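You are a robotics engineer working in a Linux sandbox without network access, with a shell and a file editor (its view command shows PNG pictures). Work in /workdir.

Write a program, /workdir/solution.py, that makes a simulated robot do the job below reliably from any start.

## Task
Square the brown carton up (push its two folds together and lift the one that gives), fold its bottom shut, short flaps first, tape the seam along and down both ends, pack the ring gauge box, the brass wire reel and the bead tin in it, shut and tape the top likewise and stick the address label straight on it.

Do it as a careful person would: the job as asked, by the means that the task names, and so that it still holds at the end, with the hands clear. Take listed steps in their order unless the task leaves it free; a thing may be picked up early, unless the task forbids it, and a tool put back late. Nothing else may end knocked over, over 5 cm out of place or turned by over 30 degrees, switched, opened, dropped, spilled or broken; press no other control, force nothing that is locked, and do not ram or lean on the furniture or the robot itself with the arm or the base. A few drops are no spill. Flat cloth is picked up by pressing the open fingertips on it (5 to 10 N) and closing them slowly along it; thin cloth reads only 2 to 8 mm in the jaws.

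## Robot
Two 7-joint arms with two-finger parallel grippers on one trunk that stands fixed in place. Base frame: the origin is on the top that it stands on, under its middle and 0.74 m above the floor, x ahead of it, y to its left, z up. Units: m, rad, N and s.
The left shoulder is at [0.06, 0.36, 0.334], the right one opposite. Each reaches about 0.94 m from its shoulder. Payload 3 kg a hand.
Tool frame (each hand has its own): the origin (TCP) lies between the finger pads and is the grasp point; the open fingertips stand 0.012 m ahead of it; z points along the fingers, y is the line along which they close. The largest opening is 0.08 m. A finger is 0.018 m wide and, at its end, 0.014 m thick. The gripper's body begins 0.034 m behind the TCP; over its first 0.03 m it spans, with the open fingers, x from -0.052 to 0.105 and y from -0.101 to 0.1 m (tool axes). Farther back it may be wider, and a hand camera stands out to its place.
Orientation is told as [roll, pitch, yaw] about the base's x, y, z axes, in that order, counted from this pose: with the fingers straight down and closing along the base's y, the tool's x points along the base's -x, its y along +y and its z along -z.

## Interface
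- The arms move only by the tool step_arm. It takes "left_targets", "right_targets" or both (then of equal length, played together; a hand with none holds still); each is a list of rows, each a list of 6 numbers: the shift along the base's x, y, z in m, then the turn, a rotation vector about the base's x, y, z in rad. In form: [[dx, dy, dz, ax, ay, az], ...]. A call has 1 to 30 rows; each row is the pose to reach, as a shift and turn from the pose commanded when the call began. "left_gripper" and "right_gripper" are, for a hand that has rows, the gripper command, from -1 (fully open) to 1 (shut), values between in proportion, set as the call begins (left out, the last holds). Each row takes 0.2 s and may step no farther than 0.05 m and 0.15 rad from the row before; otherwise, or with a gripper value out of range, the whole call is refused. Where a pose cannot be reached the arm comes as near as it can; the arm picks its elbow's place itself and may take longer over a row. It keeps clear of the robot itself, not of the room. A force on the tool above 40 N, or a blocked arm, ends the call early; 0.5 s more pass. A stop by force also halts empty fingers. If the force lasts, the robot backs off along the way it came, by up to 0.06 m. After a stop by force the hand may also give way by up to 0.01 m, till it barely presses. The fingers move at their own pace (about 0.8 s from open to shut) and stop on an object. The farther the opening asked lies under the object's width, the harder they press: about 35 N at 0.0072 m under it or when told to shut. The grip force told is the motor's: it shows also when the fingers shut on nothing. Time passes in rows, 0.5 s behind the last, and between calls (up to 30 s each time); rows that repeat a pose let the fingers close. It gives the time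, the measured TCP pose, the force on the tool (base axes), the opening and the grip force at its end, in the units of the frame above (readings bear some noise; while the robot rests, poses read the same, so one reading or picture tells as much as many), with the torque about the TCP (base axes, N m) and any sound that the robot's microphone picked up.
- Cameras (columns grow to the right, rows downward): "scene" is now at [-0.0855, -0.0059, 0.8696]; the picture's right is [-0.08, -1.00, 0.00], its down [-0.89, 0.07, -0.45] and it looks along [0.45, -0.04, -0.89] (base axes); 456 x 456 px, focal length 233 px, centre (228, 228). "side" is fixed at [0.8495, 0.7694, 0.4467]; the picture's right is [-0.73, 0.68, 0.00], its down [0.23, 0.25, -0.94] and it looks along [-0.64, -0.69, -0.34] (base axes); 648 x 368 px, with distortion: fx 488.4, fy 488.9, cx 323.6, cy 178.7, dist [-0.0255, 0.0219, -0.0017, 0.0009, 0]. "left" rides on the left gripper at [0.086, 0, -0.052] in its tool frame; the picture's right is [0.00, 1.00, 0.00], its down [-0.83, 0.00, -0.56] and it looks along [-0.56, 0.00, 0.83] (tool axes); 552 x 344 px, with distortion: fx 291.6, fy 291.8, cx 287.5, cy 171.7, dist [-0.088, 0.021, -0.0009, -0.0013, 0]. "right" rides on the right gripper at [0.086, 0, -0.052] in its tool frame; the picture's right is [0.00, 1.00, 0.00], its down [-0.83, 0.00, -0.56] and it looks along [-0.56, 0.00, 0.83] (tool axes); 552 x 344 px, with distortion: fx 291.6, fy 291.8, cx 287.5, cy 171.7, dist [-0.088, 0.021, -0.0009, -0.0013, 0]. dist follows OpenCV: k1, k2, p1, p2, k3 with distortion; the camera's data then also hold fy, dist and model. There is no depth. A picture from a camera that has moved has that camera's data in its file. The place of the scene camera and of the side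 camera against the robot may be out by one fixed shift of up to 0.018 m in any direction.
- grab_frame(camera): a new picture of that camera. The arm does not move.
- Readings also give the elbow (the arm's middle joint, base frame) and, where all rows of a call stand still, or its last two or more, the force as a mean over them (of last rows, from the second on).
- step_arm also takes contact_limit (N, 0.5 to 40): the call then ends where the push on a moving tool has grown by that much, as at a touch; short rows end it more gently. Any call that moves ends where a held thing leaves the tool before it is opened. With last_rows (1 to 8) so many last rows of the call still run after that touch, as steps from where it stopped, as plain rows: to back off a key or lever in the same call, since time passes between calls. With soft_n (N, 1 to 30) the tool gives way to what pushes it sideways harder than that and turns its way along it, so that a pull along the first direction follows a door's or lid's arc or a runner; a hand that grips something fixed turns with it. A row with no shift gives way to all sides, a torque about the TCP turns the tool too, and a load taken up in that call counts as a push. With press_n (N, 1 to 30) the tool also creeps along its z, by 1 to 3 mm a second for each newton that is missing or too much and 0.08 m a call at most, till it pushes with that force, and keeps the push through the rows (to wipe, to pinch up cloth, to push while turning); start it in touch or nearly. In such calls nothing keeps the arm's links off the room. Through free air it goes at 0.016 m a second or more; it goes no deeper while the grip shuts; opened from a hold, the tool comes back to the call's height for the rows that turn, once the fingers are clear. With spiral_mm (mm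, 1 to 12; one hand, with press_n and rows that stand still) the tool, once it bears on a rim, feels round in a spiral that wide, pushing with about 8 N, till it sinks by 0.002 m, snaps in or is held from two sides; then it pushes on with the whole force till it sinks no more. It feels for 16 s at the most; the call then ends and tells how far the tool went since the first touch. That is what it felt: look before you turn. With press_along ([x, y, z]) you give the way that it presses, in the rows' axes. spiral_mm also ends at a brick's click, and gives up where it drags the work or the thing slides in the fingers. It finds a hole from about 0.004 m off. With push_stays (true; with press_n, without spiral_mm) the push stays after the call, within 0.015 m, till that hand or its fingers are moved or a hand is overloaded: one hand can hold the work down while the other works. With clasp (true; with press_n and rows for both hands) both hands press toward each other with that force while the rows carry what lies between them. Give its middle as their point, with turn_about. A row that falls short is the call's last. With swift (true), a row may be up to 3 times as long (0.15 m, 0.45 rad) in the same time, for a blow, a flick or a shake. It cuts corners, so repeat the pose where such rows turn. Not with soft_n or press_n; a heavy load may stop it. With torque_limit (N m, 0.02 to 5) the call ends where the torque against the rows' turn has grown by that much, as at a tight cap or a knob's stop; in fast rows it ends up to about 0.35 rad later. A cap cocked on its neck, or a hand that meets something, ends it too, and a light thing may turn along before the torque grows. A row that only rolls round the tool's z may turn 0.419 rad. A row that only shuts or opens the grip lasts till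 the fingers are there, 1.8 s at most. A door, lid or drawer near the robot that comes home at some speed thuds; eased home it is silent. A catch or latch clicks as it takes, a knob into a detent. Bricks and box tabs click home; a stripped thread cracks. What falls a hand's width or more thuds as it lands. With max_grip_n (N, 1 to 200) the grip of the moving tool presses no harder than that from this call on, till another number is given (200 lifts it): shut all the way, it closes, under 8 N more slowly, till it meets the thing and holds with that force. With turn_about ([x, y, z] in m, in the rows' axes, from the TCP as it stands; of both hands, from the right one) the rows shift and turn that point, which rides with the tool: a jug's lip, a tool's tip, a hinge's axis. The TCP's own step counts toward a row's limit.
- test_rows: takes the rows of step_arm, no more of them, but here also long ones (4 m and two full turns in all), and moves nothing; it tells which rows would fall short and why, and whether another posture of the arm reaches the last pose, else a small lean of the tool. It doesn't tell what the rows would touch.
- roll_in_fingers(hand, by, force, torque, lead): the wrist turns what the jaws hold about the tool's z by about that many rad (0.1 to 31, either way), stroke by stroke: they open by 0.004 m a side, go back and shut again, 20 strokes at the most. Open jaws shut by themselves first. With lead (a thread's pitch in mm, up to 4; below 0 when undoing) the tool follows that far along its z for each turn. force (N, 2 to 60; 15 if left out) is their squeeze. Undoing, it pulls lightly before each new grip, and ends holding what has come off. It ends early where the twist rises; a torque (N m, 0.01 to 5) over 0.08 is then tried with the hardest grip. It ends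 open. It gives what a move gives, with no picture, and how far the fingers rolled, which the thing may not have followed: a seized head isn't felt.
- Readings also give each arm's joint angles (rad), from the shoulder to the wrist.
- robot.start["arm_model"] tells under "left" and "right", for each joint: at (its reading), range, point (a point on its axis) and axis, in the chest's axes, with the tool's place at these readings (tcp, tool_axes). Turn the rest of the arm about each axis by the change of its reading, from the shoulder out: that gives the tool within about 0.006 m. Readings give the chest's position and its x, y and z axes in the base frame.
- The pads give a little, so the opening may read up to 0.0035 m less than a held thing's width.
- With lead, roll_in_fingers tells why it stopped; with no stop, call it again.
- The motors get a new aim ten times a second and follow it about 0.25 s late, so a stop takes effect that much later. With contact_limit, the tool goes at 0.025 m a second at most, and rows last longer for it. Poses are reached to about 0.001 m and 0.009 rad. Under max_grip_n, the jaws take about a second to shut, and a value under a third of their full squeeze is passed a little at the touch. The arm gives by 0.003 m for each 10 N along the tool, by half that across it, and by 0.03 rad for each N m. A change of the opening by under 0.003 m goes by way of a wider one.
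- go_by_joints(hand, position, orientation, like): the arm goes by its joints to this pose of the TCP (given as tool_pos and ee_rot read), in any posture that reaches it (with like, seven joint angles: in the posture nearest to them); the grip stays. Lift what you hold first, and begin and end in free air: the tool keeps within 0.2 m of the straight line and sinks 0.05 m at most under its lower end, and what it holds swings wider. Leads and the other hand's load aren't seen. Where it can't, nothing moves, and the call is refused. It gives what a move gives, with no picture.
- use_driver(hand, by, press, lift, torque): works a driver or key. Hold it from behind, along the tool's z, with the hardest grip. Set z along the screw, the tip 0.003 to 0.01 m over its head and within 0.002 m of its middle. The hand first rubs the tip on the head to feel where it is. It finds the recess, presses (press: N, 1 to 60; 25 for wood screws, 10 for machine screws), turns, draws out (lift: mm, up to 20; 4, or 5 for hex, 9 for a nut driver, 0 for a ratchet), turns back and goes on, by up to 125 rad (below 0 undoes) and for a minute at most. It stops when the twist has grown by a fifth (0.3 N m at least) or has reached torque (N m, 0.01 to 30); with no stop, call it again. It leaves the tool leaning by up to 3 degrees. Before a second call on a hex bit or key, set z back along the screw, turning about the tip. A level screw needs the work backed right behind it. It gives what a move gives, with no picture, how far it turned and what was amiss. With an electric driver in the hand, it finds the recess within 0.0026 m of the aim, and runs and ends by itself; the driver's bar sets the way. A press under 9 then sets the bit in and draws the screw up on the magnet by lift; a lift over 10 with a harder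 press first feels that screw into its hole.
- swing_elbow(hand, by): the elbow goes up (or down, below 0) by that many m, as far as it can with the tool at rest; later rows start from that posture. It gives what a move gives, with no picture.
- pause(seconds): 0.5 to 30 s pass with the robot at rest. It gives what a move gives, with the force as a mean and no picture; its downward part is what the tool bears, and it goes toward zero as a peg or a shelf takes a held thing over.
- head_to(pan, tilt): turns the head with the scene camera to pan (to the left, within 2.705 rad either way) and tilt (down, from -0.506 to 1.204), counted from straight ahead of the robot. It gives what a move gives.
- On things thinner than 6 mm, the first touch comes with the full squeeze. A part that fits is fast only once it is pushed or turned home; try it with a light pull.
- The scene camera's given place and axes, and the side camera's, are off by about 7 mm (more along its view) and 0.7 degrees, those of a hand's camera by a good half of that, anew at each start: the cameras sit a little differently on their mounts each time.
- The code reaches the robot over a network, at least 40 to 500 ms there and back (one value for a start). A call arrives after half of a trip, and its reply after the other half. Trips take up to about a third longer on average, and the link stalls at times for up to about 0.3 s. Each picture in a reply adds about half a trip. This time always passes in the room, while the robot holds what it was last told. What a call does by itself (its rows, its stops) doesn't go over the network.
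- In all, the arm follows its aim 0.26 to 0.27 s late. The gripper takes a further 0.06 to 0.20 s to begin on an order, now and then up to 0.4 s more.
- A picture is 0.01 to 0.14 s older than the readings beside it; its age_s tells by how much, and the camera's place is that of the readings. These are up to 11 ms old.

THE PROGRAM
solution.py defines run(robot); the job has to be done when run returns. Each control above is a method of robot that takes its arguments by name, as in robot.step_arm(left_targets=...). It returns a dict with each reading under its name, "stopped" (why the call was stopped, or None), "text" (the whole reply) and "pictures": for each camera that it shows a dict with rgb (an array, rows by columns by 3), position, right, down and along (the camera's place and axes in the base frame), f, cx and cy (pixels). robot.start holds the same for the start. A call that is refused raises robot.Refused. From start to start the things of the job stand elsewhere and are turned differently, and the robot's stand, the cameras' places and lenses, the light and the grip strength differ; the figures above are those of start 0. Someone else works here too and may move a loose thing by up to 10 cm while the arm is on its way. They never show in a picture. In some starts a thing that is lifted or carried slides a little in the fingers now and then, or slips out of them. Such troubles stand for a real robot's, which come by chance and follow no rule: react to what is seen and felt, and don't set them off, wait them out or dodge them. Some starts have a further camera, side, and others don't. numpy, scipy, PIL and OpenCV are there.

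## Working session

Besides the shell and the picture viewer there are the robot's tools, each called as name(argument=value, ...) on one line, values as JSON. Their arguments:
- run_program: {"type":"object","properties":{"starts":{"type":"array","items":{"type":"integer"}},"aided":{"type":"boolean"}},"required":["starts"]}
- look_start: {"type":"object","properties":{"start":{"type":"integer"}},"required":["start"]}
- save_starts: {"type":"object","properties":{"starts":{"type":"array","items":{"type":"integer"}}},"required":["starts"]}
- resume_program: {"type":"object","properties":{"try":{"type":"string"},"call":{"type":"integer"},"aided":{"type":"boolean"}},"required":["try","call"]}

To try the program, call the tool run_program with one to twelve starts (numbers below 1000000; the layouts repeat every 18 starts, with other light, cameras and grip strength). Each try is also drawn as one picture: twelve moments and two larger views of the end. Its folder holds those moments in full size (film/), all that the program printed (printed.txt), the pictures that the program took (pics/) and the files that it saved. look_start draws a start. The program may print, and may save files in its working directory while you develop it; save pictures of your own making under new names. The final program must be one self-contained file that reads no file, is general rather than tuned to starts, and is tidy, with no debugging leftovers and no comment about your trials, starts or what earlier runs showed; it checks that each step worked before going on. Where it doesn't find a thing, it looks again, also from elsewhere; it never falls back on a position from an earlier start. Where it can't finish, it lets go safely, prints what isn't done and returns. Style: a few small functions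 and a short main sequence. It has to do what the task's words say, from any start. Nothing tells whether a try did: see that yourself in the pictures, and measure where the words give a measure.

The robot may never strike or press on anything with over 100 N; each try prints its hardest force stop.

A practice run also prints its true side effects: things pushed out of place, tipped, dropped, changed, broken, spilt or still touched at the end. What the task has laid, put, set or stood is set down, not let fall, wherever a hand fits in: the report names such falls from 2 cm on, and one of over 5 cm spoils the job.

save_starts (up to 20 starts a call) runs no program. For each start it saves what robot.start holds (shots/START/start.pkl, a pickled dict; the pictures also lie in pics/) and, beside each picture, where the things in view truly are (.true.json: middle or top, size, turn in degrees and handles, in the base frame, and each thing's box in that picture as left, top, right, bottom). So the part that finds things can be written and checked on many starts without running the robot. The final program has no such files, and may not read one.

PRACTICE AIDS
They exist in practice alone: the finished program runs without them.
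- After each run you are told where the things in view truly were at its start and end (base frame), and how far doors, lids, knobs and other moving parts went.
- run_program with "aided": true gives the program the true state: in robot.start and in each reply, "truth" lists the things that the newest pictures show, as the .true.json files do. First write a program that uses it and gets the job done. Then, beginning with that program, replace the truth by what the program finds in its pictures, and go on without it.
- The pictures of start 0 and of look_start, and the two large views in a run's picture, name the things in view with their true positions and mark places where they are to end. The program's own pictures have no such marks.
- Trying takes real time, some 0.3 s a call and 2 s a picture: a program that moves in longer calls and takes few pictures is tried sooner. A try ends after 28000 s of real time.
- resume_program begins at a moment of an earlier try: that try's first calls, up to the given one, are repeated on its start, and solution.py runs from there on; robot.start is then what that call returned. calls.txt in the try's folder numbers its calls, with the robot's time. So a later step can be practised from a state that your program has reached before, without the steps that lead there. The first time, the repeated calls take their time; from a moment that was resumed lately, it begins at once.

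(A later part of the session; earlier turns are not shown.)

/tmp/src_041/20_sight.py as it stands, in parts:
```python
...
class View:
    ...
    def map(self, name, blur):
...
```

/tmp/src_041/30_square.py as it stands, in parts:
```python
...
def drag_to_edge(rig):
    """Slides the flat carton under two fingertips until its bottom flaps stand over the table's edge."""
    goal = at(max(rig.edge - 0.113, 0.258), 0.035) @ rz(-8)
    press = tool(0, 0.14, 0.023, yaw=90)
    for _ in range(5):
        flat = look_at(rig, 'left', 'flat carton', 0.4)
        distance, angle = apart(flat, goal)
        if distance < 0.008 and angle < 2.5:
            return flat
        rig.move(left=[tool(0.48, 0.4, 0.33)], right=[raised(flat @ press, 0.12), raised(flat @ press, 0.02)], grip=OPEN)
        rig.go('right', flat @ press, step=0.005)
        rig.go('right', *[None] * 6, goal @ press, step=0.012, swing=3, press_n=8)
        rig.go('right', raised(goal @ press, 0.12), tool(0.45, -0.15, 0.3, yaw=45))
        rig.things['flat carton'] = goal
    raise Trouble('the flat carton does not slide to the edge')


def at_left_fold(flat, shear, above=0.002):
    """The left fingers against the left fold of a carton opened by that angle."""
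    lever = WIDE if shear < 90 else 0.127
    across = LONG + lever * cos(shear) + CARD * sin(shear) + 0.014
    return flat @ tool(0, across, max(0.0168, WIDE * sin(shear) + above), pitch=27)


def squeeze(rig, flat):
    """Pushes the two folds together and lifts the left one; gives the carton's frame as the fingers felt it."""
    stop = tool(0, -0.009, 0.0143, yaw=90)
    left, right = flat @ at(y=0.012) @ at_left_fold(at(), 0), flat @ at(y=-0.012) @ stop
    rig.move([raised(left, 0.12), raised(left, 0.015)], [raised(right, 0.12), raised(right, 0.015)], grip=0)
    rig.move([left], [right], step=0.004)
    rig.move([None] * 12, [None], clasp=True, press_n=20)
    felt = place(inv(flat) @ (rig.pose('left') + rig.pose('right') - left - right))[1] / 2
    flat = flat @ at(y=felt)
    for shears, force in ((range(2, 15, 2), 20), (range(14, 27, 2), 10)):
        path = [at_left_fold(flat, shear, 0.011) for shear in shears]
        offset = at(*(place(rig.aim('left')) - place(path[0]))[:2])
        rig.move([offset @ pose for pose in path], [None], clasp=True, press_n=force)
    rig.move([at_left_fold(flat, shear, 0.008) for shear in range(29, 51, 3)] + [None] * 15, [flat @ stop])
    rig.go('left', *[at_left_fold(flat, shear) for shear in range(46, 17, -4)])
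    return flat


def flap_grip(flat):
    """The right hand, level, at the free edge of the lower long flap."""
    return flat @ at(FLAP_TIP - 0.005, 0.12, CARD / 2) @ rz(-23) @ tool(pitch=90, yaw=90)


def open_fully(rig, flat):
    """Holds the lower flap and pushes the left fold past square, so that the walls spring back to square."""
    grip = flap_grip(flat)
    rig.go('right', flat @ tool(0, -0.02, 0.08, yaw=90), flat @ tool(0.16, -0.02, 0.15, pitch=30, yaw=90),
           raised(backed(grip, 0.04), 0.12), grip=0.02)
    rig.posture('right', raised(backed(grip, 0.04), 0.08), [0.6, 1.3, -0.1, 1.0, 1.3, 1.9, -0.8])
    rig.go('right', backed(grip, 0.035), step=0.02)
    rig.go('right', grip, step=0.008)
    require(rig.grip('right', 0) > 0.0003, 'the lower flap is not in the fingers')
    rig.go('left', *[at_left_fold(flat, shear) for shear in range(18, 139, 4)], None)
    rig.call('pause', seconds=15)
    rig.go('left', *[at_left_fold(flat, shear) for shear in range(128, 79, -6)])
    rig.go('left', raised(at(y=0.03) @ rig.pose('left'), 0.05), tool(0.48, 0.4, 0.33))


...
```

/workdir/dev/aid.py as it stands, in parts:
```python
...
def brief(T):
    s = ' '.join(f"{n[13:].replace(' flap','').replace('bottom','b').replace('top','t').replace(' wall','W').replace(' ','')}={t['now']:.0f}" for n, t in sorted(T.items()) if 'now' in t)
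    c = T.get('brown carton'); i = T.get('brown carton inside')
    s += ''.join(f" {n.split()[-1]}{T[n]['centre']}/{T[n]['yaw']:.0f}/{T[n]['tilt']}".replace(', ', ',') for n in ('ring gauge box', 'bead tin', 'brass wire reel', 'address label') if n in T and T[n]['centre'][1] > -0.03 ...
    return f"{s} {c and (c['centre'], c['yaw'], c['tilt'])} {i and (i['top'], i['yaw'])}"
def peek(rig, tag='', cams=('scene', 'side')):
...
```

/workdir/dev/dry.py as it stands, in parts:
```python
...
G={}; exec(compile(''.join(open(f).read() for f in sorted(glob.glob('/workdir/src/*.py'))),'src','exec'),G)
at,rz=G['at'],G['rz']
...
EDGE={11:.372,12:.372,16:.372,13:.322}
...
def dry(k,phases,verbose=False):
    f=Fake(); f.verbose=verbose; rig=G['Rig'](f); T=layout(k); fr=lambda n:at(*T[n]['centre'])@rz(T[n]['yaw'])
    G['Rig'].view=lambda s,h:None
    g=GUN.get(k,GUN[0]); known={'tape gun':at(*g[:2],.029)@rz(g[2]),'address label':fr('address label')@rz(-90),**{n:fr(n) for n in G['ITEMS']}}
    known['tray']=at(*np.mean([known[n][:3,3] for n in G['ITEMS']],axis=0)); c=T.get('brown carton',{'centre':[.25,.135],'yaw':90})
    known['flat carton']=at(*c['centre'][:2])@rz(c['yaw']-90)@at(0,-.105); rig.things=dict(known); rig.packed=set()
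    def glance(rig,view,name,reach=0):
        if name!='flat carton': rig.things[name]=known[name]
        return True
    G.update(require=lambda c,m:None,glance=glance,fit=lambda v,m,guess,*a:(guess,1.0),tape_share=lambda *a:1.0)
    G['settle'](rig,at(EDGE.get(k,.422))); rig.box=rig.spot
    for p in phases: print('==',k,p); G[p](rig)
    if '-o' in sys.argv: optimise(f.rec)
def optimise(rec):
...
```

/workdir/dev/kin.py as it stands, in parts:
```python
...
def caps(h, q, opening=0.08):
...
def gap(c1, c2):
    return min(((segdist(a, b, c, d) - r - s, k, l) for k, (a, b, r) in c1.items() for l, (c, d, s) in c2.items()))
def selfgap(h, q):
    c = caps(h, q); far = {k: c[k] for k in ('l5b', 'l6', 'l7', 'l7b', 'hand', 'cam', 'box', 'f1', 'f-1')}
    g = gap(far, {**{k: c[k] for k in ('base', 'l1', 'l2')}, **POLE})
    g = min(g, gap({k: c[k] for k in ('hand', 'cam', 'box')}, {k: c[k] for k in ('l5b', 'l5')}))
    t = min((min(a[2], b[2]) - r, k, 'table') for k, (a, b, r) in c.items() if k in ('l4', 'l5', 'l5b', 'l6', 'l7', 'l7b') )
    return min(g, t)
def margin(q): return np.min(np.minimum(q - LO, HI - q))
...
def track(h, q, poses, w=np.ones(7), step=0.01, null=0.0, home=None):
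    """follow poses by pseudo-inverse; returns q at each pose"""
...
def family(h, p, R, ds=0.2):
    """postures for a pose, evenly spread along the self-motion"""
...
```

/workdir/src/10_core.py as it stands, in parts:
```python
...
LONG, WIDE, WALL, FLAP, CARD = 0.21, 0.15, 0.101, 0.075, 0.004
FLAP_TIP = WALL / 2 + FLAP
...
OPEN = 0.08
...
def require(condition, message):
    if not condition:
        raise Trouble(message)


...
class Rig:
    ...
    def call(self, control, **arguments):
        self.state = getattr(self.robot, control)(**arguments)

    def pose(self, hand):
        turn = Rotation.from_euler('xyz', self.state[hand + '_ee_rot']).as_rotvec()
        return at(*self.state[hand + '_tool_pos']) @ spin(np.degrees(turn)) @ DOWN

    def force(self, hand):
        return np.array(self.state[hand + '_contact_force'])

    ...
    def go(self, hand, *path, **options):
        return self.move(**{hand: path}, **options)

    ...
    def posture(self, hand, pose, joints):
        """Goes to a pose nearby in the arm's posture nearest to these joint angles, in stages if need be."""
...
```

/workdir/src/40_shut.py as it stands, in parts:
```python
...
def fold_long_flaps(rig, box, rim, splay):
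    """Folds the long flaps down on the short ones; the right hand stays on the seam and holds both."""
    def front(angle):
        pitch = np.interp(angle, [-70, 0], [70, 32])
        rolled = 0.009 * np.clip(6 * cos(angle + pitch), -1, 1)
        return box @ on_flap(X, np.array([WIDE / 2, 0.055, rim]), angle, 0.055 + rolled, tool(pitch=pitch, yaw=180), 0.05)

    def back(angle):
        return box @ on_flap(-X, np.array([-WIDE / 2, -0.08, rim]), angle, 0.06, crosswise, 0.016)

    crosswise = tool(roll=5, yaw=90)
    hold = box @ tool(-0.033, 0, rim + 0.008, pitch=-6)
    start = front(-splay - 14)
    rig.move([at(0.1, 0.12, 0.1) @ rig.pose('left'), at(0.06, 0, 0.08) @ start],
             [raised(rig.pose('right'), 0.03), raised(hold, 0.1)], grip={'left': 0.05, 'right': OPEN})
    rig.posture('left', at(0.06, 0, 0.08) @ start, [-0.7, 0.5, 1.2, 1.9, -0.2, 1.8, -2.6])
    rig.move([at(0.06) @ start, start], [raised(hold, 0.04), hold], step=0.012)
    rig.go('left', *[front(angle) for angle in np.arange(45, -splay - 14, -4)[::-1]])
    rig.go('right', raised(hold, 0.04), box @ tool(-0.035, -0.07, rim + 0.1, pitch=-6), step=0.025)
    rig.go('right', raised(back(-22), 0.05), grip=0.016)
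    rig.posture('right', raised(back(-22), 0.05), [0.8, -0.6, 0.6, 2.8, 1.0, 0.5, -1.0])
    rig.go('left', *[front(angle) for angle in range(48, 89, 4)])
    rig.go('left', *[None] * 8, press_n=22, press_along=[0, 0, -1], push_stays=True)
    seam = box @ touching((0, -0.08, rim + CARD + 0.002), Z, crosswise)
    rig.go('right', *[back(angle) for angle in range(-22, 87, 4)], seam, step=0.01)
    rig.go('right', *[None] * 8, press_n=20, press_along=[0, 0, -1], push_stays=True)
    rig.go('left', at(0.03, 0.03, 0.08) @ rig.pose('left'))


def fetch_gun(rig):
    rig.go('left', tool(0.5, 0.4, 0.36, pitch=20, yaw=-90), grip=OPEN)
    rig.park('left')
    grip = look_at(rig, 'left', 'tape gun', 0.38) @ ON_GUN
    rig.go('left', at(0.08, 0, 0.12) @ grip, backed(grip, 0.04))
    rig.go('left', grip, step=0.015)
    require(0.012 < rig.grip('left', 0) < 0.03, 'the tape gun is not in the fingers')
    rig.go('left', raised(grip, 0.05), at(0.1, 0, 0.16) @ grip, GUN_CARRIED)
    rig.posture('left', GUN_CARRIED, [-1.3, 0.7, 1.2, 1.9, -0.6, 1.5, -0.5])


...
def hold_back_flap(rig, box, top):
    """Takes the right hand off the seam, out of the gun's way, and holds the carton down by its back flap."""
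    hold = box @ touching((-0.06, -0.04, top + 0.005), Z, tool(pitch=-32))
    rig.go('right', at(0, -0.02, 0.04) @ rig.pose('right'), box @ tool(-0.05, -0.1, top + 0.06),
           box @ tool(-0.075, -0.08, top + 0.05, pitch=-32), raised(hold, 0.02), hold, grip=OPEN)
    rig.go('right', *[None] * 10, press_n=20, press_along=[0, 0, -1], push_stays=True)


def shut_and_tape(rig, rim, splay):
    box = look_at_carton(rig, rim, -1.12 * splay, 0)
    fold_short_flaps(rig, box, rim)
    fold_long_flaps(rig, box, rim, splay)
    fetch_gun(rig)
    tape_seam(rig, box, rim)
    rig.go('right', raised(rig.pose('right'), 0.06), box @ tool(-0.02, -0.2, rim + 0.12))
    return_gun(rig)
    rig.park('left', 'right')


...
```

```bash
cd /workdir/dev; cat > opt1.py <<'E'
import sys,io,contextlib; import dry; from dry import *
tool,touching,Z=G['tool'],G['touching'],G['Z']
def left_caps(k,phase):
    with contextlib.redirect_stdout(io.StringIO()): f=dry(k,[phase])
    out=[]; on=False
    for r in f.rec:
        if r[0].startswith('hold_back'): on=True
        if r[0].startswith('shut_and_tape'): on=False
        if on and not isinstance(r[1],str) and 'left' in r[1]:
            Q=r[2]['left']; out+=[Q[i] for i in range(0,len(Q),8)]+[Q[-1]]
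    return [{a:b for a,b in caps('left',q).items() if a in('l1','l2','l3','l4','l5','l5b')} for q in out]
phase=sys.argv[1]; top=0.179 if phase=='shut_bottom' else 0.107
for k in (13,11,0):
    L=left_caps(k,phase); box=at(min(.31,EDGE.get(k,.422)-.089),.135)@rz(-12)
    for x,y,pitch,roll in [(-.068,y,-24,r) for y in (-.045,-.02,0.01) for r in (0,)]+[(-.06,-.04,-32,0),(-.06,-.02,-32,0)]:
        P=box@touching((x,y,top),Z,tool(pitch=pitch,roll=roll)); res=[]
        for q in family('right',P[:3,3],P[:3,:3],ds=0.25):
            if margin(q)<0.1 or abs(q[0])>2.2 or abs(q[2])>2.3: continue
            c={a:b for a,b in caps('right',q).items() if a in('l4','l5','l5b','l6','l7')}; s=selfgap('right',q); a=min(gap(l,c) for l in L)
            res.append((min(s[0]+.015,a[0]-.015,margin(q)/8),s,a,q))
        res.sort(key=lambda t:-t[0])
        for r in res[:1]: print(k,(x,y,pitch,roll),'%.3f'%r[0],'s=%.3f %s-%s'%r[1],'a=%.3f %s-%s'%r[2],np.round(r[3],1), [np.round(t[3][:3],1).tolist() for t in res if t[0]>0.015][:6])
E
sed -i "s/    if '-o' in sys.argv: optimise(f.rec)/    if '-o' in sys.argv: optimise(f.rec)\n    return f/" dry.py
(python opt1.py shut_bottom > /tmp/a.txt 2>&1 &  python opt1.py shut_top > /tmp/b.txt 2>&1; wait); cut -c1-250 /tmp/a.txt /tmp/b.txt
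```

```text
13 (-0.068, -0.045, -24, 0) 0.041 s=0.026 l6-pole a=0.074 l2-l7 [-0.2 -0.4  1.7  2.4  0.   0.7  1.7] [[-0.2, -0.4, 1.7], [-0.2, -0.3, 1.7], [-0.2, -0.5, 1.6], [-0.1, -0.7, 1.6], [-0.1, -0.8, 1.6], [-0.3, -0.2, 1.7]]
13 (-0.068, -0.02, -24, 0) 0.035 s=0.042 l6-pole a=0.050 l2-l7 [-0.4 -0.4  1.8  2.4 -0.   0.7  1.7] [[-0.4, -0.4, 1.8], [-0.3, -0.5, 1.8], [-0.3, -0.6, 1.7], [-0.2, -0.8, 1.7], [-0.2, -0.9, 1.7], [-0.4, -0.3, 1.9]]
13 (-0.068, 0.01, -24, 0) 0.008 s=0.067 l6-pole a=0.023 l2-l7 [-0.6 -0.4  2.   2.3 -0.1  0.8  1.8] []
13 (-0.06, -0.04, -32, 0) 0.031 s=0.021 l6-pole a=0.062 l2-l7 [-0.2 -0.5  1.7  2.4 -0.2  0.7  1.8] [[-0.2, -0.5, 1.7], [-0.2, -0.6, 1.7], [-0.2, -0.7, 1.7], [-0.3, -0.3, 1.8], [-0.2, -0.8, 1.7]]
13 (-0.06, -0.02, -32, 0) 0.028 s=0.034 l6-pole a=0.043 l2-l7 [-0.3 -0.5  1.8  2.4 -0.2  0.7  1.8] [[-0.3, -0.5, 1.8], [-0.3, -0.6, 1.8], [-0.3, -0.7, 1.7], [-0.2, -0.8, 1.7], [-0.4, -0.4, 1.9], [-0.2, -0.9, 1.7]]
11 (-0.068, -0.045, -24, 0) 0.064 s=0.056 l6-pole a=0.079 l4-l7 [-0.3 -0.6  1.7  2.4  0.2  0.7  1.4] [[-0.3, -0.6, 1.7], [-0.3, -0.5, 1.7], [-0.3, -0.7, 1.7], [-0.3, -0.8, 1.7], [-0.3, -0.9, 1.6], [-0.4, -0.3, 1.7]]
11 (-0.068, -0.02, -24, 0) 0.048 s=0.074 l6-pole a=0.063 l2-l7 [-0.4 -0.5  1.8  2.3  0.1  0.7  1.5] [[-0.4, -0.5, 1.8], [-0.4, -0.6, 1.8], [-0.4, -0.8, 1.7], [-0.3, -0.9, 1.7], [-0.5, -0.4, 1.8], [-0.3, -1.0, 1.7]]
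11 (-0.068, 0.01, -24, 0) 0.020 s=0.088 l5b-pole a=0.035 l3-l7 [-0.6 -0.5  1.9  2.2  0.1  0.7  1.5] [[-0.6, -0.5, 1.9], [-0.5, -0.6, 1.9], [-0.5, -0.8, 1.8], [-0.7, -0.4, 2.0], [-0.4, -0.9, 1.8], [-0.4, -1.0, 1.7]]
11 (-0.06, -0.04, -32, 0) 0.053 s=0.048 l6-pole a=0.068 l2-l7 [-0.3 -0.6  1.7  2.4  0.1  0.7  1.5] [[-0.3, -0.6, 1.7], [-0.3, -0.7, 1.7], [-0.3, -0.5, 1.7], [-0.3, -0.9, 1.7], [-0.3, -1.0, 1.7], [-0.4, -0.4, 1.8]]
11 (-0.06, -0.02, -32, 0) 0.035 s=0.074 l6-pole a=0.050 l2-l7 [-0.5 -0.5  1.9  2.3 -0.2  0.7  1.8] [[-0.5, -0.5, 1.9], [-0.4, -0.6, 1.8], [-0.4, -0.7, 1.8], [-0.4, -0.8, 1.7], [-0.3, -0.9, 1.7], [-0.6, -0.4, 1.9]]
0 (-0.068, -0.045, -24, 0) 0.038 s=0.023 l5b-pole a=0.053 l4-l7 [-0.3 -1.2  1.6  2.3  1.   1.   0.9] [[-0.3, -1.2, 1.6], [-0.3, -1.0, 1.6], [-0.3, -0.9, 1.7], [-0.3, -0.7, 1.7], [-0.4, -0.6, 1.7], [-0.4, -0.5, 1.7]]
0 (-0.068, -0.02, -24, 0) 0.029 s=0.024 l5b-pole a=0.044 l4-l7 [-0.4 -1.   1.7  2.3  0.8  0.9  1. ] [[-0.4, -1.0, 1.7], [-0.4, -0.9, 1.7], [-0.4, -0.7, 1.7], [-0.5, -0.6, 1.8], [-0.5, -0.5, 1.8], [-0.4, -1.1, 1.6]]
0 (-0.068, 0.01, -24, 0) 0.009 s=0.085 hand-l5b a=0.024 l3-l7 [-0.6 -0.6  1.9  2.2  0.2  0.7  1.4] []
0 (-0.06, -0.04, -32, 0) 0.059 s=0.065 l5b-pole a=0.074 l2-l7 [-0.4 -0.7  1.7  2.4  0.2  0.6  1.4] [[-0.4, -0.7, 1.7], [-0.4, -0.8, 1.7], [-0.4, -0.6, 1.7], [-0.3, -0.9, 1.7], [-0.4, -0.5, 1.8], [-0.3, -1.0, 1.7]]
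0 (-0.06, -0.02, -32, 0) 0.043 s=0.062 l5b-pole a=0.058 l2-l7 [-0.5 -0.7  1.8  2.3  0.2  0.7  1.4] [[-0.5, -0.7, 1.8], [-0.4, -0.8, 1.8], [-0.4, -0.9, 1.7], [-0.5, -0.6, 1.8], [-0.4, -1.1, 1.7], [-0.5, -0.5, 1.9]]
13 (-0.068, -0.045, -24, 0) 0.039 s=0.024 l6-pole a=0.065 l2-l7 [-0.5 -0.5  2.   2.5 -0.   0.5  1.8] [[-0.5, -0.5, 2.0], [-0.5, -0.5, 2.0], [-0.6, -0.4, 2.1], [-0.4, -0.6, 1.9], [-0.3, -0.7, 1.9]]
13 (-0.068, -0.02, -24, 0) 0.026 s=0.035 l6-pole a=0.041 l2-l7 [-0.6 -0.5  2.1  2.4  0.   0.6  1.7] [[-0.6, -0.5, 2.1], [-0.5, -0.6, 2.0], [-0.7, -0.4, 2.2], [-0.5, -0.7, 2.0], [-0.4, -0.8, 1.9], [-0.4, -0.9, 1.9]]
13 (-0.068, 0.01, -24, 0) -0.003 s=0.054 l6-pole a=0.012 l2-l7 [-0.7 -0.6  2.1  2.3  0.1  0.6  1.6] []
13 (-0.06, -0.04, -32, 0) 0.026 s=0.017 l6-pole a=0.056 l2-l7 [-0.5 -0.5  2.   2.4 -0.1  0.6  1.9] [[-0.5, -0.5, 2.0], [-0.4, -0.6, 2.0], [-0.4, -0.7, 1.9]]
13 (-0.06, -0.02, -32, 0) 0.021 s=0.007 l5b-pole a=0.036 l2-l7 [-0.4 -0.8  2.   2.4  0.3  0.6  1.6] [[-0.4, -0.8, 2.0], [-0.5, -0.7, 2.0], [-0.6, -0.6, 2.1], [-0.7, -0.5, 2.2]]
11 (-0.068, -0.045, -24, 0) 0.056 s=0.055 l6-pole a=0.071 l2-l7 [-0.6 -0.6  2.   2.4  0.2  0.5  1.5] [[-0.6, -0.6, 2.0], [-0.5, -0.6, 2.0], [-0.5, -0.7, 1.9], [-0.7, -0.5, 2.1], [-0.4, -0.9, 1.9], [-0.8, -0.4, 2.1]]
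11 (-0.068, -0.02, -24, 0) 0.034 s=0.073 l6-pole a=0.049 l2-l7 [-0.7 -0.5  2.1  2.4  0.1  0.5  1.6] [[-0.7, -0.5, 2.1], [-0.8, -0.5, 2.2], [-0.6, -0.6, 2.1], [-0.6, -0.7, 2.0], [-0.5, -0.8, 1.9], [2.2, 0.4, -0.8]]
11 (-0.068, 0.01, -24, 0) 0.008 s=0.094 box-l5b a=0.023 l2-l7 [ 2.2  0.5 -0.8  2.3 -0.1  0.6  1.7] []
11 (-0.06, -0.04, -32, 0) 0.042 s=0.045 l6-pole a=0.057 l2-l7 [-0.5 -0.7  2.   2.4  0.1  0.5  1.6] [[-0.5, -0.7, 2.0], [-0.6, -0.6, 2.0], [-0.5, -0.8, 1.9], [-0.4, -0.9, 1.9], [-0.7, -0.5, 2.1], [-0.4, -1.0, 1.9]]
11 (-0.06, -0.02, -32, 0) 0.023 s=0.063 l6-pole a=0.038 l2-l7 [-0.6 -0.6  2.1  2.4 -0.   0.5  1.7] [[-0.6, -0.6, 2.1], [-0.6, -0.7, 2.0], [-0.7, -0.5, 2.1], [-0.5, -0.8, 2.0], [-0.5, -0.9, 1.9], [-0.8, -0.5, 2.2]]
0 (-0.068, -0.045, -24, 0) 0.063 s=0.052 l5b-pole a=0.078 l4-l7 [-0.5 -0.8  1.9  2.4  0.6  0.6  1.2] [[-0.5, -0.8, 1.9], [-0.6, -0.7, 2.0], [-0.6, -0.6, 2.0], [-0.7, -0.5, 2.1], [-0.5, -0.9, 1.9], [-0.8, -0.4, 2.1]]
0 (-0.068, -0.02, -24, 0) 0.042 s=0.088 hand-l5b a=0.057 l2-l7 [-0.8 -0.6  2.1  2.3  0.2  0.5  1.5] [[-0.8, -0.6, 2.1], [-0.7, -0.7, 2.0], [-0.6, -0.8, 2.0], [-0.6, -0.9, 1.9], [-0.8, -0.5, 2.2], [-0.5, -1.0, 1.9]]
0 (-0.068, 0.01, -24, 0) 0.014 s=0.056 l5b-pole a=0.029 l3-l7 [-0.7 -0.8  2.   2.2  0.5  0.6  1.3] []
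0 (-0.06, -0.04, -32, 0) 0.047 s=0.073 l6-pole a=0.062 l2-l7 [-0.6 -0.6  2.   2.4  0.   0.5  1.6] [[-0.6, -0.6, 2.0], [-0.6, -0.7, 2.0], [-0.5, -0.8, 2.0], [-0.5, -0.9, 1.9], [-0.7, -0.6, 2.1], [-0.4, -1.0, 1.9]]
0 (-0.06, -0.02, -32, 0) 0.029 s=0.072 l5b-pole a=0.044 l2-l7 [-0.7 -0.7  2.   2.3  0.1  0.5  1.6] [[-0.7, -0.7, 2.0], [-0.8, -0.6, 2.1], [-0.6, -0.8, 2.0], [-0.6, -0.9, 2.0], [-0.5, -1.0, 1.9], [-0.8, -0.5, 2.2]]
```

```bash
cd /workdir/dev; cat > opt2.py <<'E'
import sys,io,contextlib; import dry; from dry import *
tool,touching,Z,X,on_flap,raised=[G[k] for k in 'tool touching Z X on_flap raised'.split()]
svm=lambda q:np.linalg.svd(jac(q)[2]*np.array([1,1,1,.3,.3,.3])[:,None])[1][-1]
rim=0.177 if sys.argv[1]=='b' else 0.105; top=rim+.002
for k in (13,11,0):
    box=at(min(.31,EDGE.get(k,.422)-.089),.135)@rz(-12)
    for roll,pitch,yaw in [(8,0,90),(0,0,90),(8,12,90),(0,12,90),(8,0,70),(8,8,70)]:
        back=lambda a:box@on_flap(-X,np.array([-.075,-0.08,rim]),a,.06,tool(roll=roll,pitch=pitch*min(1,(86-a)/60),yaw=yaw),.016)
        hold=box@touching((-.065,-.04,top+.005),Z,tool(pitch=-27)); seam=box@touching((0,-.08,top),Z,tool(roll=roll,yaw=yaw))
        P=[raised(back(-22),.05),*[back(a) for a in range(-22,87,18)],seam,at(0,-.02,.04)@seam,box@tool(-.03,-.1,top+.06,yaw=45),box@tool(-.05,-.09,top+.06),box@tool(-.07,-.06,top+.05,pitch=-27),hold]
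        S=[(p[:3,3],p[:3,:3]) for p in P]; res=[]
        for q0 in family('right',*S[0],ds=0.25):
            if margin(q0)<0.1 or abs(q0[0])>1.5 or abs(q0[2])>2.3 or q0[2]<0: continue
            Q=[q0]+track('right',q0,S[1:],step=.02); s=min(selfgap('right',q) for q in Q); m=min(map(margin,Q)); sv=min(map(svm,Q))
            res.append((min(s[0]+.02,m/5,sv/1.5),s,m,sv,q0,Q[-1]))
        res.sort(key=lambda t:-t[0])
        for r in res[:1]: print(k,(roll,pitch,yaw),'%.3f'%r[0],'s=%.3f %s-%s'%r[1],'m=%.2f sv=%.3f'%r[2:4],np.round(r[4],1),np.round(r[5],1), [np.round(t[4][:3],1).tolist() for t in res if t[0]>0.022][1:5])
E
(python opt2.py b > /tmp/a.txt 2>&1 &  python opt2.py t > /tmp/b.txt 2>&1; wait); cut -c1-250 /tmp/a.txt /tmp/b.txt | sed 's/, / /g; s/  */ /g'
```

```text
13 (8 0 90) 0.028 s=0.021 l6-pole m=0.14 sv=0.055 [ 0.9 -0.4 0.6 2.6 0.3 0.8 -0.1] [-0.3 -0.2 1.8 2.4 -0.3 0.8 1.9] []
13 (0 0 90) 0.022 s=0.023 l6-pole m=0.11 sv=0.054 [ 0.8 -0.3 0.6 2.5 0.2 1. -0.1] [-0.3 -0.2 1.8 2.4 -0.4 0.8 2. ] []
13 (8 12 90) 0.035 s=0.015 l6-pole m=0.25 sv=0.070 [ 0.9 -0.4 0.5 2.6 0.6 0.9 -0.3] [-0.2 -0.3 1.7 2.4 -0.2 0.7 1.8] []
13 (0 12 90) 0.037 s=0.017 l6-pole m=0.22 sv=0.065 [ 0.8 -0.3 0.6 2.5 0.5 1. -0.3] [-0.2 -0.3 1.7 2.4 -0.2 0.7 1.9] []
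13 (8 0 70) 0.022 s=0.002 l6-pole m=0.38 sv=0.076 [ 0.7 -0.5 0.8 2.6 0.4 0.8 0.2] [-0.2 -0.5 1.7 2.4 0.1 0.7 1.6] []
13 (8 8 70) 0.020 s=0.000 l6-pole m=0.38 sv=0.075 [ 0.7 -0.5 0.7 2.6 0.6 0.9 0. ] [-0.2 -0.6 1.7 2.4 0.1 0.7 1.6] []
11 (8 0 90) 0.052 s=0.054 l6-pole m=0.40 sv=0.078 [ 0.7 -0.4 0.7 2.6 0.4 0.8 -0.3] [-0.3 -0.4 1.7 2.4 -0.1 0.7 1.7] [[0.5 -0.5 0.8] [0.3 -0.7 1.1] [0.4 -0.6 1.0] [0.2 -0.8 1.1]]
11 (0 0 90) 0.059 s=0.047 l6-pole m=0.50 sv=0.089 [ 0.6 -0.3 0.8 2.4 0.3 1. -0.2] [-0.3 -0.5 1.7 2.4 0. 0.7 1.6] [[0.4 -0.4 0.9] [0.1 -0.6 1.1] [0.1 -0.7 1.2]]
11 (8 12 90) 0.050 s=0.044 l6-pole m=0.44 sv=0.074 [ 0.6 -0.4 0.7 2.5 0.6 0.9 -0.5] [-0.3 -0.5 1.7 2.4 0.1 0.7 1.5] [[0.5 -0.5 0.8] [0.2 -0.6 1.0] [0.3 -0.5 0.9] [0.1 -0.8 1.1]]
11 (0 12 90) 0.057 s=0.043 l6-pole m=0.50 sv=0.086 [ 0.5 -0.3 0.8 2.4 0.5 1.1 -0.4] [-0.3 -0.5 1.7 2.4 0.1 0.7 1.5] [[0.4 -0.4 0.9] [0.1 -0.6 1.1] [-0.0 -0.7 1.2] [0.7 -0.3 0.6]]
11 (8 0 70) 0.046 s=0.058 l6-pole m=0.31 sv=0.068 [ 0.7 -0.4 0.7 2.5 0.4 0.8 0.1] [-0.4 -0.3 1.8 2.4 -0.2 0.7 1.8] [[0.5 -0.5 0.9] [0.3 -0.7 1.1] [0.2 -0.8 1.1] [0.4 -0.6 1.0]]
11 (8 8 70) 0.051 s=0.055 l6-pole m=0.38 sv=0.076 [ 0.6 -0.4 0.7 2.5 0.5 0.9 -0.1] [-0.4 -0.4 1.7 2.4 -0.1 0.7 1.7] [[0.5 -0.5 0.8] [0.2 -0.6 1.0] [0.4 -0.5 0.9] [0.1 -0.8 1.1]]
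0 (8 0 90) 0.049 s=0.071 l6-pole m=0.45 sv=0.073 [ 0.5 -0.4 0.8 2.5 0.4 0.8 -0.3] [-0.4 -0.5 1.7 2.4 0. 0.6 1.5] [[0.2 -0.7 1.1] [0.4 -0.5 0.9] [0.1 -0.8 1.2] [-0.0 -0.9 1.2]]
0 (0 0 90) 0.053 s=0.064 l6-pole m=0.53 sv=0.079 [ 0.4 -0.3 0.9 2.4 0.3 1. -0.3] [-0.4 -0.6 1.7 2.4 0.2 0.7 1.4] [[0.0 -0.6 1.2] [0.3 -0.4 1.0] [-0.1 -0.8 1.2] [0.6 -0.3 0.7]]
0 (8 12 90) 0.045 s=0.061 l6-pole m=0.48 sv=0.067 [ 0.5 -0.4 0.8 2.5 0.6 0.9 -0.6] [-0.4 -0.6 1.7 2.4 0.3 0.7 1.4] [[0.6 -0.4 0.6] [0.0 -0.7 1.1] [0.2 -0.6 1.0] [0.3 -0.5 0.9]]
0 (0 12 90) 0.048 s=0.058 l6-pole m=0.54 sv=0.072 [ 0.3 -0.3 0.9 2.4 0.5 1.1 -0.5] [-0.4 -0.7 1.7 2.4 0.3 0.7 1.3] [[0.5 -0.3 0.7] [0.0 -0.5 1.1] [-0.1 -0.6 1.2] [-0.2 -0.8 1.2]]
0 (8 0 70) 0.049 s=0.079 l6-pole m=0.41 sv=0.074 [ 0.5 -0.4 0.8 2.5 0.4 0.8 0. ] [-0.5 -0.4 1.8 2.4 -0.2 0.7 1.7] [[0.2 -0.7 1.1] [0.4 -0.5 0.9] [0.1 -0.8 1.2] [-0.0 -0.9 1.2]]
0 (8 8 70) 0.047 s=0.072 l6-pole m=0.47 sv=0.070 [ 0.5 -0.4 0.7 2.5 0.6 0.9 -0.1] [-0.4 -0.5 1.7 2.4 -0. 0.6 1.6] [[0.1 -0.7 1.1] [0.4 -0.5 0.9] [-0.0 -0.8 1.2] [-0.1 -0.9 1.2]]
13 (8 0 90) 0.023 s=0.003 l6-pole m=0.33 sv=0.044 [ 0.7 -0.3 0.8 2.7 0.4 0.6 -0.1] [-0.5 -0.6 2. 2.4 0.1 0.6 1.7] []
13 (0 0 90) 0.017 s=-0.003 l6-pole m=0.39 sv=0.047 [ 0.5 -0.2 1. 2.5 0.3 0.8 -0.1] [-0.4 -0.6 1.9 2.4 0.2 0.6 1.6] []
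13 (8 12 90) 0.031 s=0.015 l6-pole m=0.21 sv=0.046 [ 0.6 -0.3 0.8 2.6 0.7 0.7 -0.5] [-0.5 -0.5 2. 2.4 -0.1 0.6 1.8] [[-0.4 0.8 1.8]]
13 (0 12 90) 0.033 s=0.019 l6-pole m=0.17 sv=0.052 [-0.3 0.8 1.7 2.5 -0.7 0.9 0.6] [-0.6 -0.5 2.1 2.4 -0.1 0.6 1.8] []
13 (8 0 70) 0.036 s=0.017 l6-pole m=0.18 sv=0.054 [-0.4 0.6 1.9 2.6 -0.9 0.8 1.1] [-0.5 -0.5 2.1 2.4 -0.1 0.6 1.8] []
13 (8 8 70) 0.034 s=0.018 l6-pole m=0.17 sv=0.055 [-0.4 0.7 1.8 2.6 -0.8 0.8 1. ] [-0.6 -0.5 2.1 2.4 -0.1 0.6 1.8] []
11 (8 0 90) 0.028 s=0.008 l5b-pole m=0.44 sv=0.060 [ 0.1 -0.6 1.3 2.6 0.8 0.8 -0.6] [-0.3 -1.1 1.8 2.4 1. 0.8 1. ] [[0.1 -0.7 1.4]]
11 (0 0 90) 0.031 s=0.011 l5b-pole m=0.49 sv=0.061 [ 0. -0.5 1.3 2.5 0.6 0.9 -0.4] [-0.4 -1.1 1.8 2.4 0.9 0.8 1. ] [[-0.0 -0.6 1.4]]
11 (8 12 90) 0.027 s=0.007 l5b-pole m=0.44 sv=0.056 [ 0.1 -0.5 1.2 2.6 0.9 0.9 -0.7] [-0.3 -1.1 1.8 2.4 1. 0.8 1. ] [[-0.6 0.5 1.9]]
11 (0 12 90) 0.026 s=0.006 l5b-pole m=0.51 sv=0.072 [-0. -0.5 1.3 2.5 0.8 1. -0.6] [-0.3 -1.2 1.8 2.3 1. 0.8 1. ] [[-0.6 0.3 1.9]]
11 (8 0 70) 0.027 s=0.007 l5b-pole m=0.45 sv=0.077 [ 0.1 -0.6 1.3 2.6 0.9 0.8 -0.3] [-0.3 -1.1 1.8 2.4 1. 0.8 1. ] [[0.2 -0.5 1.3] [-0.7 0.4 2.0] [0.0 -0.8 1.4]]
11 (8 8 70) 0.029 s=0.009 l5b-pole m=0.45 sv=0.067 [ 0.1 -0.5 1.3 2.6 0.9 0.8 -0.3] [-0.3 -1.1 1.8 2.4 0.9 0.8 1. ] [[0.0 -0.7 1.3] [-0.6 0.5 1.9]]
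0 (8 0 90) 0.033 s=0.013 l5b-pole m=0.44 sv=0.053 [ 0.1 -0.5 1.3 2.6 0.8 0.7 -0.6] [-0.4 -1.1 1.8 2.3 0.9 0.8 1. ] [[-0.0 -0.7 1.4] [-0.1 -0.8 1.4]]
0 (0 0 90) 0.033 s=0.021 l5b-pole m=0.51 sv=0.049 [ 0. -0.4 1.3 2.5 0.5 0.8 -0.4] [-0.4 -1. 1.9 2.4 0.8 0.7 1.1] [[-0.1 -0.5 1.4] [-0.1 -0.7 1.4] [-0.2 -0.8 1.4]]
0 (8 12 90) 0.027 s=0.007 l5b-pole m=0.49 sv=0.075 [-0. -0.5 1.3 2.5 1. 0.9 -0.8] [-0.4 -1.2 1.8 2.3 1. 0.8 0.9] [[-0.1 -0.7 1.3]]
0 (0 12 90) 0.028 s=0.008 l5b-pole m=0.52 sv=0.079 [-0.2 -0.5 1.4 2.4 0.8 1. -0.7] [-0.4 -1.2 1.8 2.3 1. 0.8 0.9] [[-0.9 0.2 2.2] [-0.1 -0.4 1.3] [-0.2 -0.6 1.4]]
0 (8 0 70) 0.036 s=0.016 l5b-pole m=0.45 sv=0.054 [ 0.1 -0.5 1.3 2.6 0.8 0.7 -0.2] [-0.4 -1. 1.8 2.3 0.9 0.7 1. ] [[-0.0 -0.6 1.4] [-0.1 -0.8 1.4]]
0 (8 8 70) 0.029 s=0.009 l5b-pole m=0.48 sv=0.082 [-0. -0.6 1.3 2.5 1. 0.9 -0.4] [-0.4 -1.2 1.8 2.3 1. 0.8 0.9] [[0.1 -0.4 1.2] [-0.1 -0.7 1.3]]
```

```bash
cd /workdir; python - <<'E'
s=open('src/40_shut.py').read()
s=s.replace("angle, 0.06, crosswise, 0.016)","angle, 0.06, crosswise, 0.016)").replace("    crosswise = tool(roll=5, yaw=90)\n","")
s=s.replace('''    def back(angle):
''','''    def back(angle):
        crosswise = tool(roll=8, pitch=np.interp(angle, [25, 86], [12, 0]), yaw=90)
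''').replace("rim + CARD + 0.002), Z, crosswise)","rim + CARD + 0.002), Z, tool(roll=8, yaw=90))")
s=s.replace("[0.8, -0.6, 0.6, 2.8, 1.0, 0.5, -1.0]","[0.7, -0.35, 0.7, 2.6, 0.6, 0.8, -0.4]")
a=s.index("    hold = box @ touching((-0.06, -0.04"); b=s.index("    rig.go('right', *[None] * 10, press_n=20")
s=s[:a]+'''    hold = box @ touching((-0.065, -0.04, top + 0.005), Z, tool(pitch=-27))
    rig.go('right', at(0, -0.02, 0.04) @ rig.pose('right'), box @ tool(-0.02, -0.1, top + 0.06), grip=OPEN)
    rig.posture('right', box @ tool(-0.02, -0.1, top + 0.06), [0.1, -0.45, 1.2, 2.5, 0.4, 0.9, 1.1])
    rig.go('right', box @ tool(-0.07, -0.055, top + 0.05, pitch=-27), raised(hold, 0.02), hold)
'''+s[b:]
s=s.replace("box @ tool(-0.02, -0.2, rim + 0.12))","box @ tool(0.02, -0.06, rim + 0.12), box @ tool(0.1, -0.3, rim + 0.12))")
s=s.replace("rig.go('right', raised(rig.pose('right'), 0.06), box @ tool(0.02","rig.go('right', raised(rig.pose('right'), 0.04), box @ tool(0.02")
s=s.replace("[-1.3, 0.7, 1.2, 1.9, -0.6, 1.5, -0.5]","[-1.2, 0.55, 1.1, 2.0, -0.5, 1.4, -0.3]")
open('src/40_shut.py','w').write(s)
s=open('src/30_square.py').read()
s=s.replace("distance < 0.008 and angle < 2.5","distance < 0.01 and angle < 3.5").replace("swing=3, press_n=8)","swing=3, press_n=16)")
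s=s.replace("at(FLAP_TIP - 0.005, 0.12, CARD / 2)","at(FLAP_TIP - 0.005, 0.13, CARD / 2)").replace("0.12), grip=0.02)","0.12), grip=0.014)")
s=s.replace('''    rig.go('left', *[at_left_fold(flat, shear) for shear in range(18, 139, 4)], None)
    rig.call('pause', seconds=15)
''','''    rig.go('left', *[at_left_fold(flat, shear, min(0.002, shear / 4000 - 0.011)) for shear in range(18, 139, 4)], None)
    rig.call('pause', seconds=15)
    require(np.linalg.norm(rig.force('left')) > 3, 'the left fold does not come along')
''')
s=s.replace("    rig.go('left', *[at_left_fold(flat, shear) for shear in range(46, 17, -4)])","    rig.go('left', *[at_left_fold(flat, shear) for shear in range(46, 17, -4)], at(y=0.008) @ at_left_fold(flat, 18, -0.007))")
open('src/30_square.py','w').write(s)
s=open('dev/aid.py').read()
s=s.replace("'brass wire reel', 'address label') if n in T and T[n]['centre'][1] > -0.03)","'brass wire reel', 'address label') if n in T and T[n]['centre'][1] > -0.03)\n    s += ''.join(f\" tin/{T[n]['yaw']:.0f}\" for n in ('bead tin',) if n in T)")
open('dev/aid.py','w').write(s)
E
cd dev; (python dry.py 13,11,0 shut_bottom -v > /tmp/a.txt 2>&1 &  python dry.py 13,11,0 shut_top -v > /tmp/b.txt 2>&1; wait); cat /tmp/a.txt /tmp/b.txt | grep -E "==|hold_back|shut_and|LINKS|SING|ARMS|gap=-|m=-|m=0.0[0-3]" | cut -c1-200
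```

```text
== 13 shut_bottom
fold_short_flaps:613 L m=0.02(j4) gap=0.051 cam-l1 q=[0.2 -0.6 0.1 3.0 0.7 1.3 -0.5] | R m=0.12(j4) gap=0.042 l5b-l2 q=[0.5 -0.2 0.7 2.7 1.6 0.6 -0.2]
fold_short_flaps:613 L m=0.01(j4) gap=0.050 l5b-l2 q=[0.1 -0.5 0.0 2.7 0.5 1.5 -0.5] | R m=0.27(j4) gap=0.073 l5b-l2 q=[0.4 -0.5 0.4 2.7 1.2 0.9 0.1]
fold_long_flaps:640 R m=0.39(j4) gap=0.092 l6-pole q=[0.5 -0.1 0.7 2.6 0.2 0.5 -0.3] | ARMS -0.000 hand-hand
fold_long_flaps:641 R m=0.40(j4) gap=0.094 cam-l5b q=[0.5 -0.1 0.7 2.6 0.2 0.5 -0.3] | ARMS -0.000 hand-hand
fetch_gun:652 L m=0.00(j4) gap=0.051 hand-base q=[-0.1 0.3 -0.2 2.0 -0.1 1.3 -0.6]
hold_back_flap:708 R m=0.38(j4) gap=0.077 hand-l5b q=[0.3 -0.4 1.0 2.6 0.5 0.9 1.1]
hold_back_flap:709 right posture [ 0.3 -0.4  1.   2.6  0.5  0.9  1.1] -> [ 0.2 -0.5  1.1  2.6  0.5  0.9  1.1]
hold_back_flap:710 R m=0.48(j4) gap=-0.004 l6-pole q=[-0.2 -0.7 1.6 2.4 0.3 0.8 1.5]
hold_back_flap:711 R m=0.62(j7) gap=0.010 l6-pole q=[-0.2 -0.7 1.6 2.4 0.3 0.8 1.5]
shut_and_tape:720 R m=0.14(j4) gap=0.011 l6-pole q=[0.2 -1.0 0.5 2.9 0.4 1.2 0.6]
return_gun:660 L m=0.00(j4) gap=0.051 hand-base q=[-0.4 0.1 -0.7 3.0 -0.9 0.4 -0.2]
shut_and_tape:722 L m=0.22(j4) gap=0.093 hand-l5b q=[0.2 -0.4 -0.1 2.5 -0.1 1.0 0.1] | R m=0.16(j4) gap=0.080 hand-l5b q=[-0.1 -0.4 0.1 2.5 0.0 1.0 -0.0]
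== 11 shut_bottom
fold_long_flaps:640 R m=0.44(j4) gap=0.093 cam-l5b q=[0.5 -0.1 0.6 2.6 0.2 0.5 -0.4] | ARMS -0.000 hand-hand
fold_long_flaps:641 R m=0.46(j4) gap=0.093 cam-l5b q=[0.5 -0.1 0.6 2.6 0.2 0.5 -0.4] | ARMS -0.000 hand-hand
hold_back_flap:708 R m=0.44(j4) gap=0.077 hand-l5b q=[0.2 -0.3 0.9 2.5 0.3 0.8 1.1]
hold_back_flap:709 right posture [ 0.2 -0.3  0.9  2.5  0.3  0.8  1.1] -> [ 0.  -0.4  1.1  2.5  0.5  0.9  1. ]
hold_back_flap:710 R m=0.52(j4) gap=0.038 l6-pole q=[-0.3 -0.7 1.7 2.4 0.3 0.7 1.4]
hold_back_flap:711 R m=0.63(j4) gap=0.050 l6-pole q=[-0.3 -0.7 1.7 2.4 0.3 0.7 1.4]
shut_and_tape:720 R m=0.24(j4) gap=0.051 l6-pole q=[0.1 -0.8 0.5 2.8 0.4 1.1 0.5]
shut_and_tape:722 L m=0.36(j4) gap=0.093 hand-l5b q=[0.2 -0.4 -0.1 2.5 -0.1 1.0 0.1] | R m=0.26(j4) gap=0.083 hand-l5b q=[-0.2 -0.4 0.2 2.5 0.1 1.1 -0.1]
== 0 shut_bottom
fold_long_flaps:640 R m=0.48(j4) gap=0.093 cam-l5b q=[0.5 -0.0 0.6 2.5 0.1 0.5 -0.4] | ARMS -0.000 hand-hand
fold_long_flaps:641 R m=0.50(j4) gap=0.093 cam-l5b q=[0.5 -0.0 0.6 2.5 0.1 0.5 -0.4] | ARMS -0.000 hand-hand
hold_back_flap:708 R m=0.48(j4) gap=0.077 hand-l5b q=[0.3 -0.2 0.8 2.5 0.2 0.8 1.1]
hold_back_flap:709 right posture [ 0.3 -0.2  0.8  2.5  0.2  0.8  1.1] -> [-0.  -0.3  1.1  2.5  0.4  0.8  1. ]
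hold_back_flap:710 R m=0.55(j4) gap=0.065 l6-pole q=[-0.4 -0.6 1.7 2.4 0.2 0.7 1.4]
hold_back_flap:711 R m=0.64(j4) gap=0.077 l6-pole q=[-0.4 -0.6 1.7 2.4 0.2 0.7 1.4]
shut_and_tape:720 R m=0.29(j4) gap=0.077 hand-l5b q=[-0.0 -0.7 0.6 2.7 0.4 1.1 0.4]
shut_and_tape:722 L m=0.46(j4) gap=0.093 hand-l5b q=[0.2 -0.4 -0.2 2.5 -0.1 1.0 0.1] | R m=0.31(j4) gap=0.083 hand-l5b q=[-0.3 -0.4 0.3 2.5 0.1 1.1 -0.1]
shut_and_tape:722 left posture [ 0.2 -0.4 -0.2  2.5 -0.1  1.   0.1] -> [-0.  -0.4  0.   2.5  0.   1.  -0. ]
== 13 shut_top
fold_short_flaps:613 L m=0.01(j4) gap=0.046 l5b-l2 q=[0.2 -0.3 0.1 3.0 0.9 1.0 -0.7] | R m=0.17(j4) gap=0.059 l5b-l2 q=[0.6 0.1 0.6 2.6 1.9 0.5 -0.5]
fold_short_flaps:613 L m=0.01(j4) gap=0.046 l5b-l2 q=[0.1 -0.3 0.0 2.8 0.6 1.3 -0.6] | R m=0.28(j4) gap=0.062 cam-plate q=[0.5 -0.3 0.5 2.7 1.4 0.8 -0.1]
fold_long_flaps:632 L m=0.62(j2) gap=0.062 l7b-table q=[-0.4 1.0 0.9 1.9 -0.3 1.8 -2.5] | R m=0.02(j7) gap=0.089 box-l5b q=[0.5 0.4 0.8 2.3 -0.7 0.7 2.1]
fold_long_flaps:633 L m=0.37(j4) gap=0.065 l7b-table q=[-1.3 0.6 1.7 2.7 -0.3 1.2 -2.5] | LINKS 0.033 l7-l6
fold_long_flaps:633 L m=0.35(j4) gap=0.077 hand-l5b q=[-1.3 0.6 1.7 2.7 -0.3 1.1 -2.5] | LINKS 0.031 l7-l6
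fold_long_flaps:640 R m=0.37(j4) gap=0.075 f1-plate q=[0.5 0.1 0.6 2.7 -0.2 0.3 -0.0] | ARMS -0.000 hand-hand
fold_long_flaps:641 R m=0.39(j4) gap=0.082 hand-plate q=[0.5 0.1 0.6 2.7 -0.2 0.3 -0.0] | ARMS -0.000 hand-hand
fetch_gun:652 L m=0.00(j4) gap=0.051 hand-base q=[-0.1 0.3 -0.2 2.0 -0.1 1.3 -0.6]
hold_back_flap:708 R m=0.33(j4) gap=0.077 hand-l5b q=[0.3 -0.1 1.0 2.6 0.2 0.6 1.3]
hold_back_flap:709 right posture [ 0.3 -0.1  1.   2.6  0.2  0.6  1.3] -> [-0.  -0.3  1.3  2.6  0.4  0.6  1.1]
hold_back_flap:710 R m=0.43(j4) gap=-0.006 l6-pole q=[-0.4 -0.7 1.9 2.4 0.3 0.6 1.5]
hold_back_flap:711 R m=0.55(j7) gap=0.006 l6-pole q=[-0.4 -0.7 1.9 2.4 0.3 0.6 1.5]
shut_and_tape:720 R m=0.02(j4) gap=0.008 l6-pole q=[0.2 -0.9 0.6 3.0 0.5 1.0 0.5]
return_gun:660 L m=0.00(j4) gap=0.051 hand-base q=[-0.4 0.1 -0.7 3.0 -0.9 0.4 -0.2]
shut_and_tape:722 L m=0.22(j4) gap=0.093 hand-l5b q=[0.2 -0.4 -0.1 2.5 -0.1 1.0 0.1] | R m=0.05(j4) gap=0.081 hand-l5b q=[-0.2 -0.4 0.2 2.5 0.1 1.0 -0.1]
== 11 shut_top
fold_long_flaps:640 R m=0.42(j4) gap=0.096 cam-l5b q=[0.6 0.2 0.5 2.6 -0.1 0.3 -0.2] | ARMS -0.000 hand-hand
fold_long_flaps:641 R m=0.45(j4) gap=0.096 cam-l5b q=[0.6 0.2 0.5 2.6 -0.1 0.3 -0.2] | ARMS -0.000 hand-hand
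hold_back_flap:708 R m=0.39(j4) gap=0.077 hand-l5b q=[0.5 -0.0 0.6 2.6 0.0 0.6 1.3]
hold_back_flap:709 right posture [ 0.5 -0.   0.6  2.6  0.   0.6  1.3] -> [-0.1 -0.1  1.3  2.6  0.1  0.6  1.3]
hold_back_flap:710 R m=-0.32(j7) gap=0.087 hand-plate q=[0.4 0.4 1.0 2.3 -1.1 0.9 2.4] | R SING 0.013 q=[0.4 0.4 1.0 2.3 -1.1 0.9 2.4]
hold_back_flap:711 R m=-0.32(j7) gap=0.087 hand-plate q=[0.4 0.4 1.0 2.3 -1.1 0.9 2.4]
tape_seam:697 L m=0.66(j2) gap=0.095 cam-l5b q=[0.4 1.1 1.0 1.4 0.1 2.1 -1.2] | LINKS 0.029 l4-l5b
tape_seam:699 L m=0.57(j2) gap=0.095 cam-l5b q=[0.4 1.2 0.9 1.4 0.0 2.0 -1.3] | LINKS 0.008 l4-l5b
tape_seam:700 L m=0.57(j2) gap=0.085 hand-l5b q=[-0.1 0.9 1.2 1.9 -0.0 1.7 -1.7] | LINKS 0.008 l4-l5b
shut_and_tape:720 R m=-0.27(j7) gap=0.077 hand-l5b q=[0.1 -0.7 0.6 2.9 0.5 0.9 0.4]
shut_and_tape:722 L m=0.36(j4) gap=0.093 hand-l5b q=[0.2 -0.4 -0.1 2.5 -0.1 1.0 0.1] | R m=0.16(j4) gap=0.083 hand-l5b q=[-0.3 -0.4 0.3 2.5 0.1 1.1 -0.1]
== 0 shut_top
fold_long_flaps:640 R m=0.46(j4) gap=0.095 cam-l5b q=[0.6 0.2 0.4 2.5 -0.1 0.3 -0.2] | ARMS -0.000 hand-hand
fold_long_flaps:641 R m=0.49(j4) gap=0.095 cam-l5b q=[0.6 0.2 0.4 2.5 -0.1 0.3 -0.2] | ARMS -0.000 hand-hand
hold_back_flap:708 R m=0.44(j4) gap=0.077 hand-l5b q=[0.6 0.0 0.5 2.6 -0.0 0.6 1.3]
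hold_back_flap:709 right posture [ 0.6  0.   0.5  2.6 -0.   0.6  1.3] -> [-0.   0.   1.1  2.6 -0.   0.6  1.3]
hold_back_flap:710 R m=-0.26(j7) gap=0.087 box-l5b q=[0.4 0.4 0.9 2.3 -1.1 0.9 2.3]
hold_back_flap:711 R m=-0.26(j7) gap=0.087 box-l5b q=[0.4 0.4 0.9 2.3 -1.1 0.9 2.3]
tape_seam:697 L m=0.62(j2) gap=0.095 cam-l5b q=[0.4 1.1 1.0 1.3 0.1 2.1 -1.2] | LINKS 0.018 l4-l5b
tape_seam:699 L m=0.53(j2) gap=0.095 cam-l5b q=[0.4 1.2 0.9 1.3 0.0 2.1 -1.3] | ARMS -0.005 l4-l5b | LINKS -0.005 l4-l5b
tape_seam:700 L m=0.53(j2) gap=0.084 hand-l5b q=[-0.1 1.0 1.1 1.8 -0.0 1.8 -1.7] | ARMS -0.005 l4-l5b | LINKS -0.005 l4-l5b
shut_and_tape:720 R m=-0.21(j7) gap=0.077 hand-l5b q=[0.0 -0.6 0.6 2.8 0.4 0.8 0.4]
shut_and_tape:722 L m=0.46(j4) gap=0.093 hand-l5b q=[0.2 -0.4 -0.2 2.5 -0.1 1.0 0.1] | R m=0.21(j4) gap=0.083 hand-l5b q=[-0.3 -0.4 0.3 2.5 0.1 1.1 -0.1]
shut_and_tape:722 left posture [ 0.2 -0.4 -0.2  2.5 -0.1  1.   0.1] -> [-0.  -0.4  0.   2.5  0.   1.  -0. ]
```

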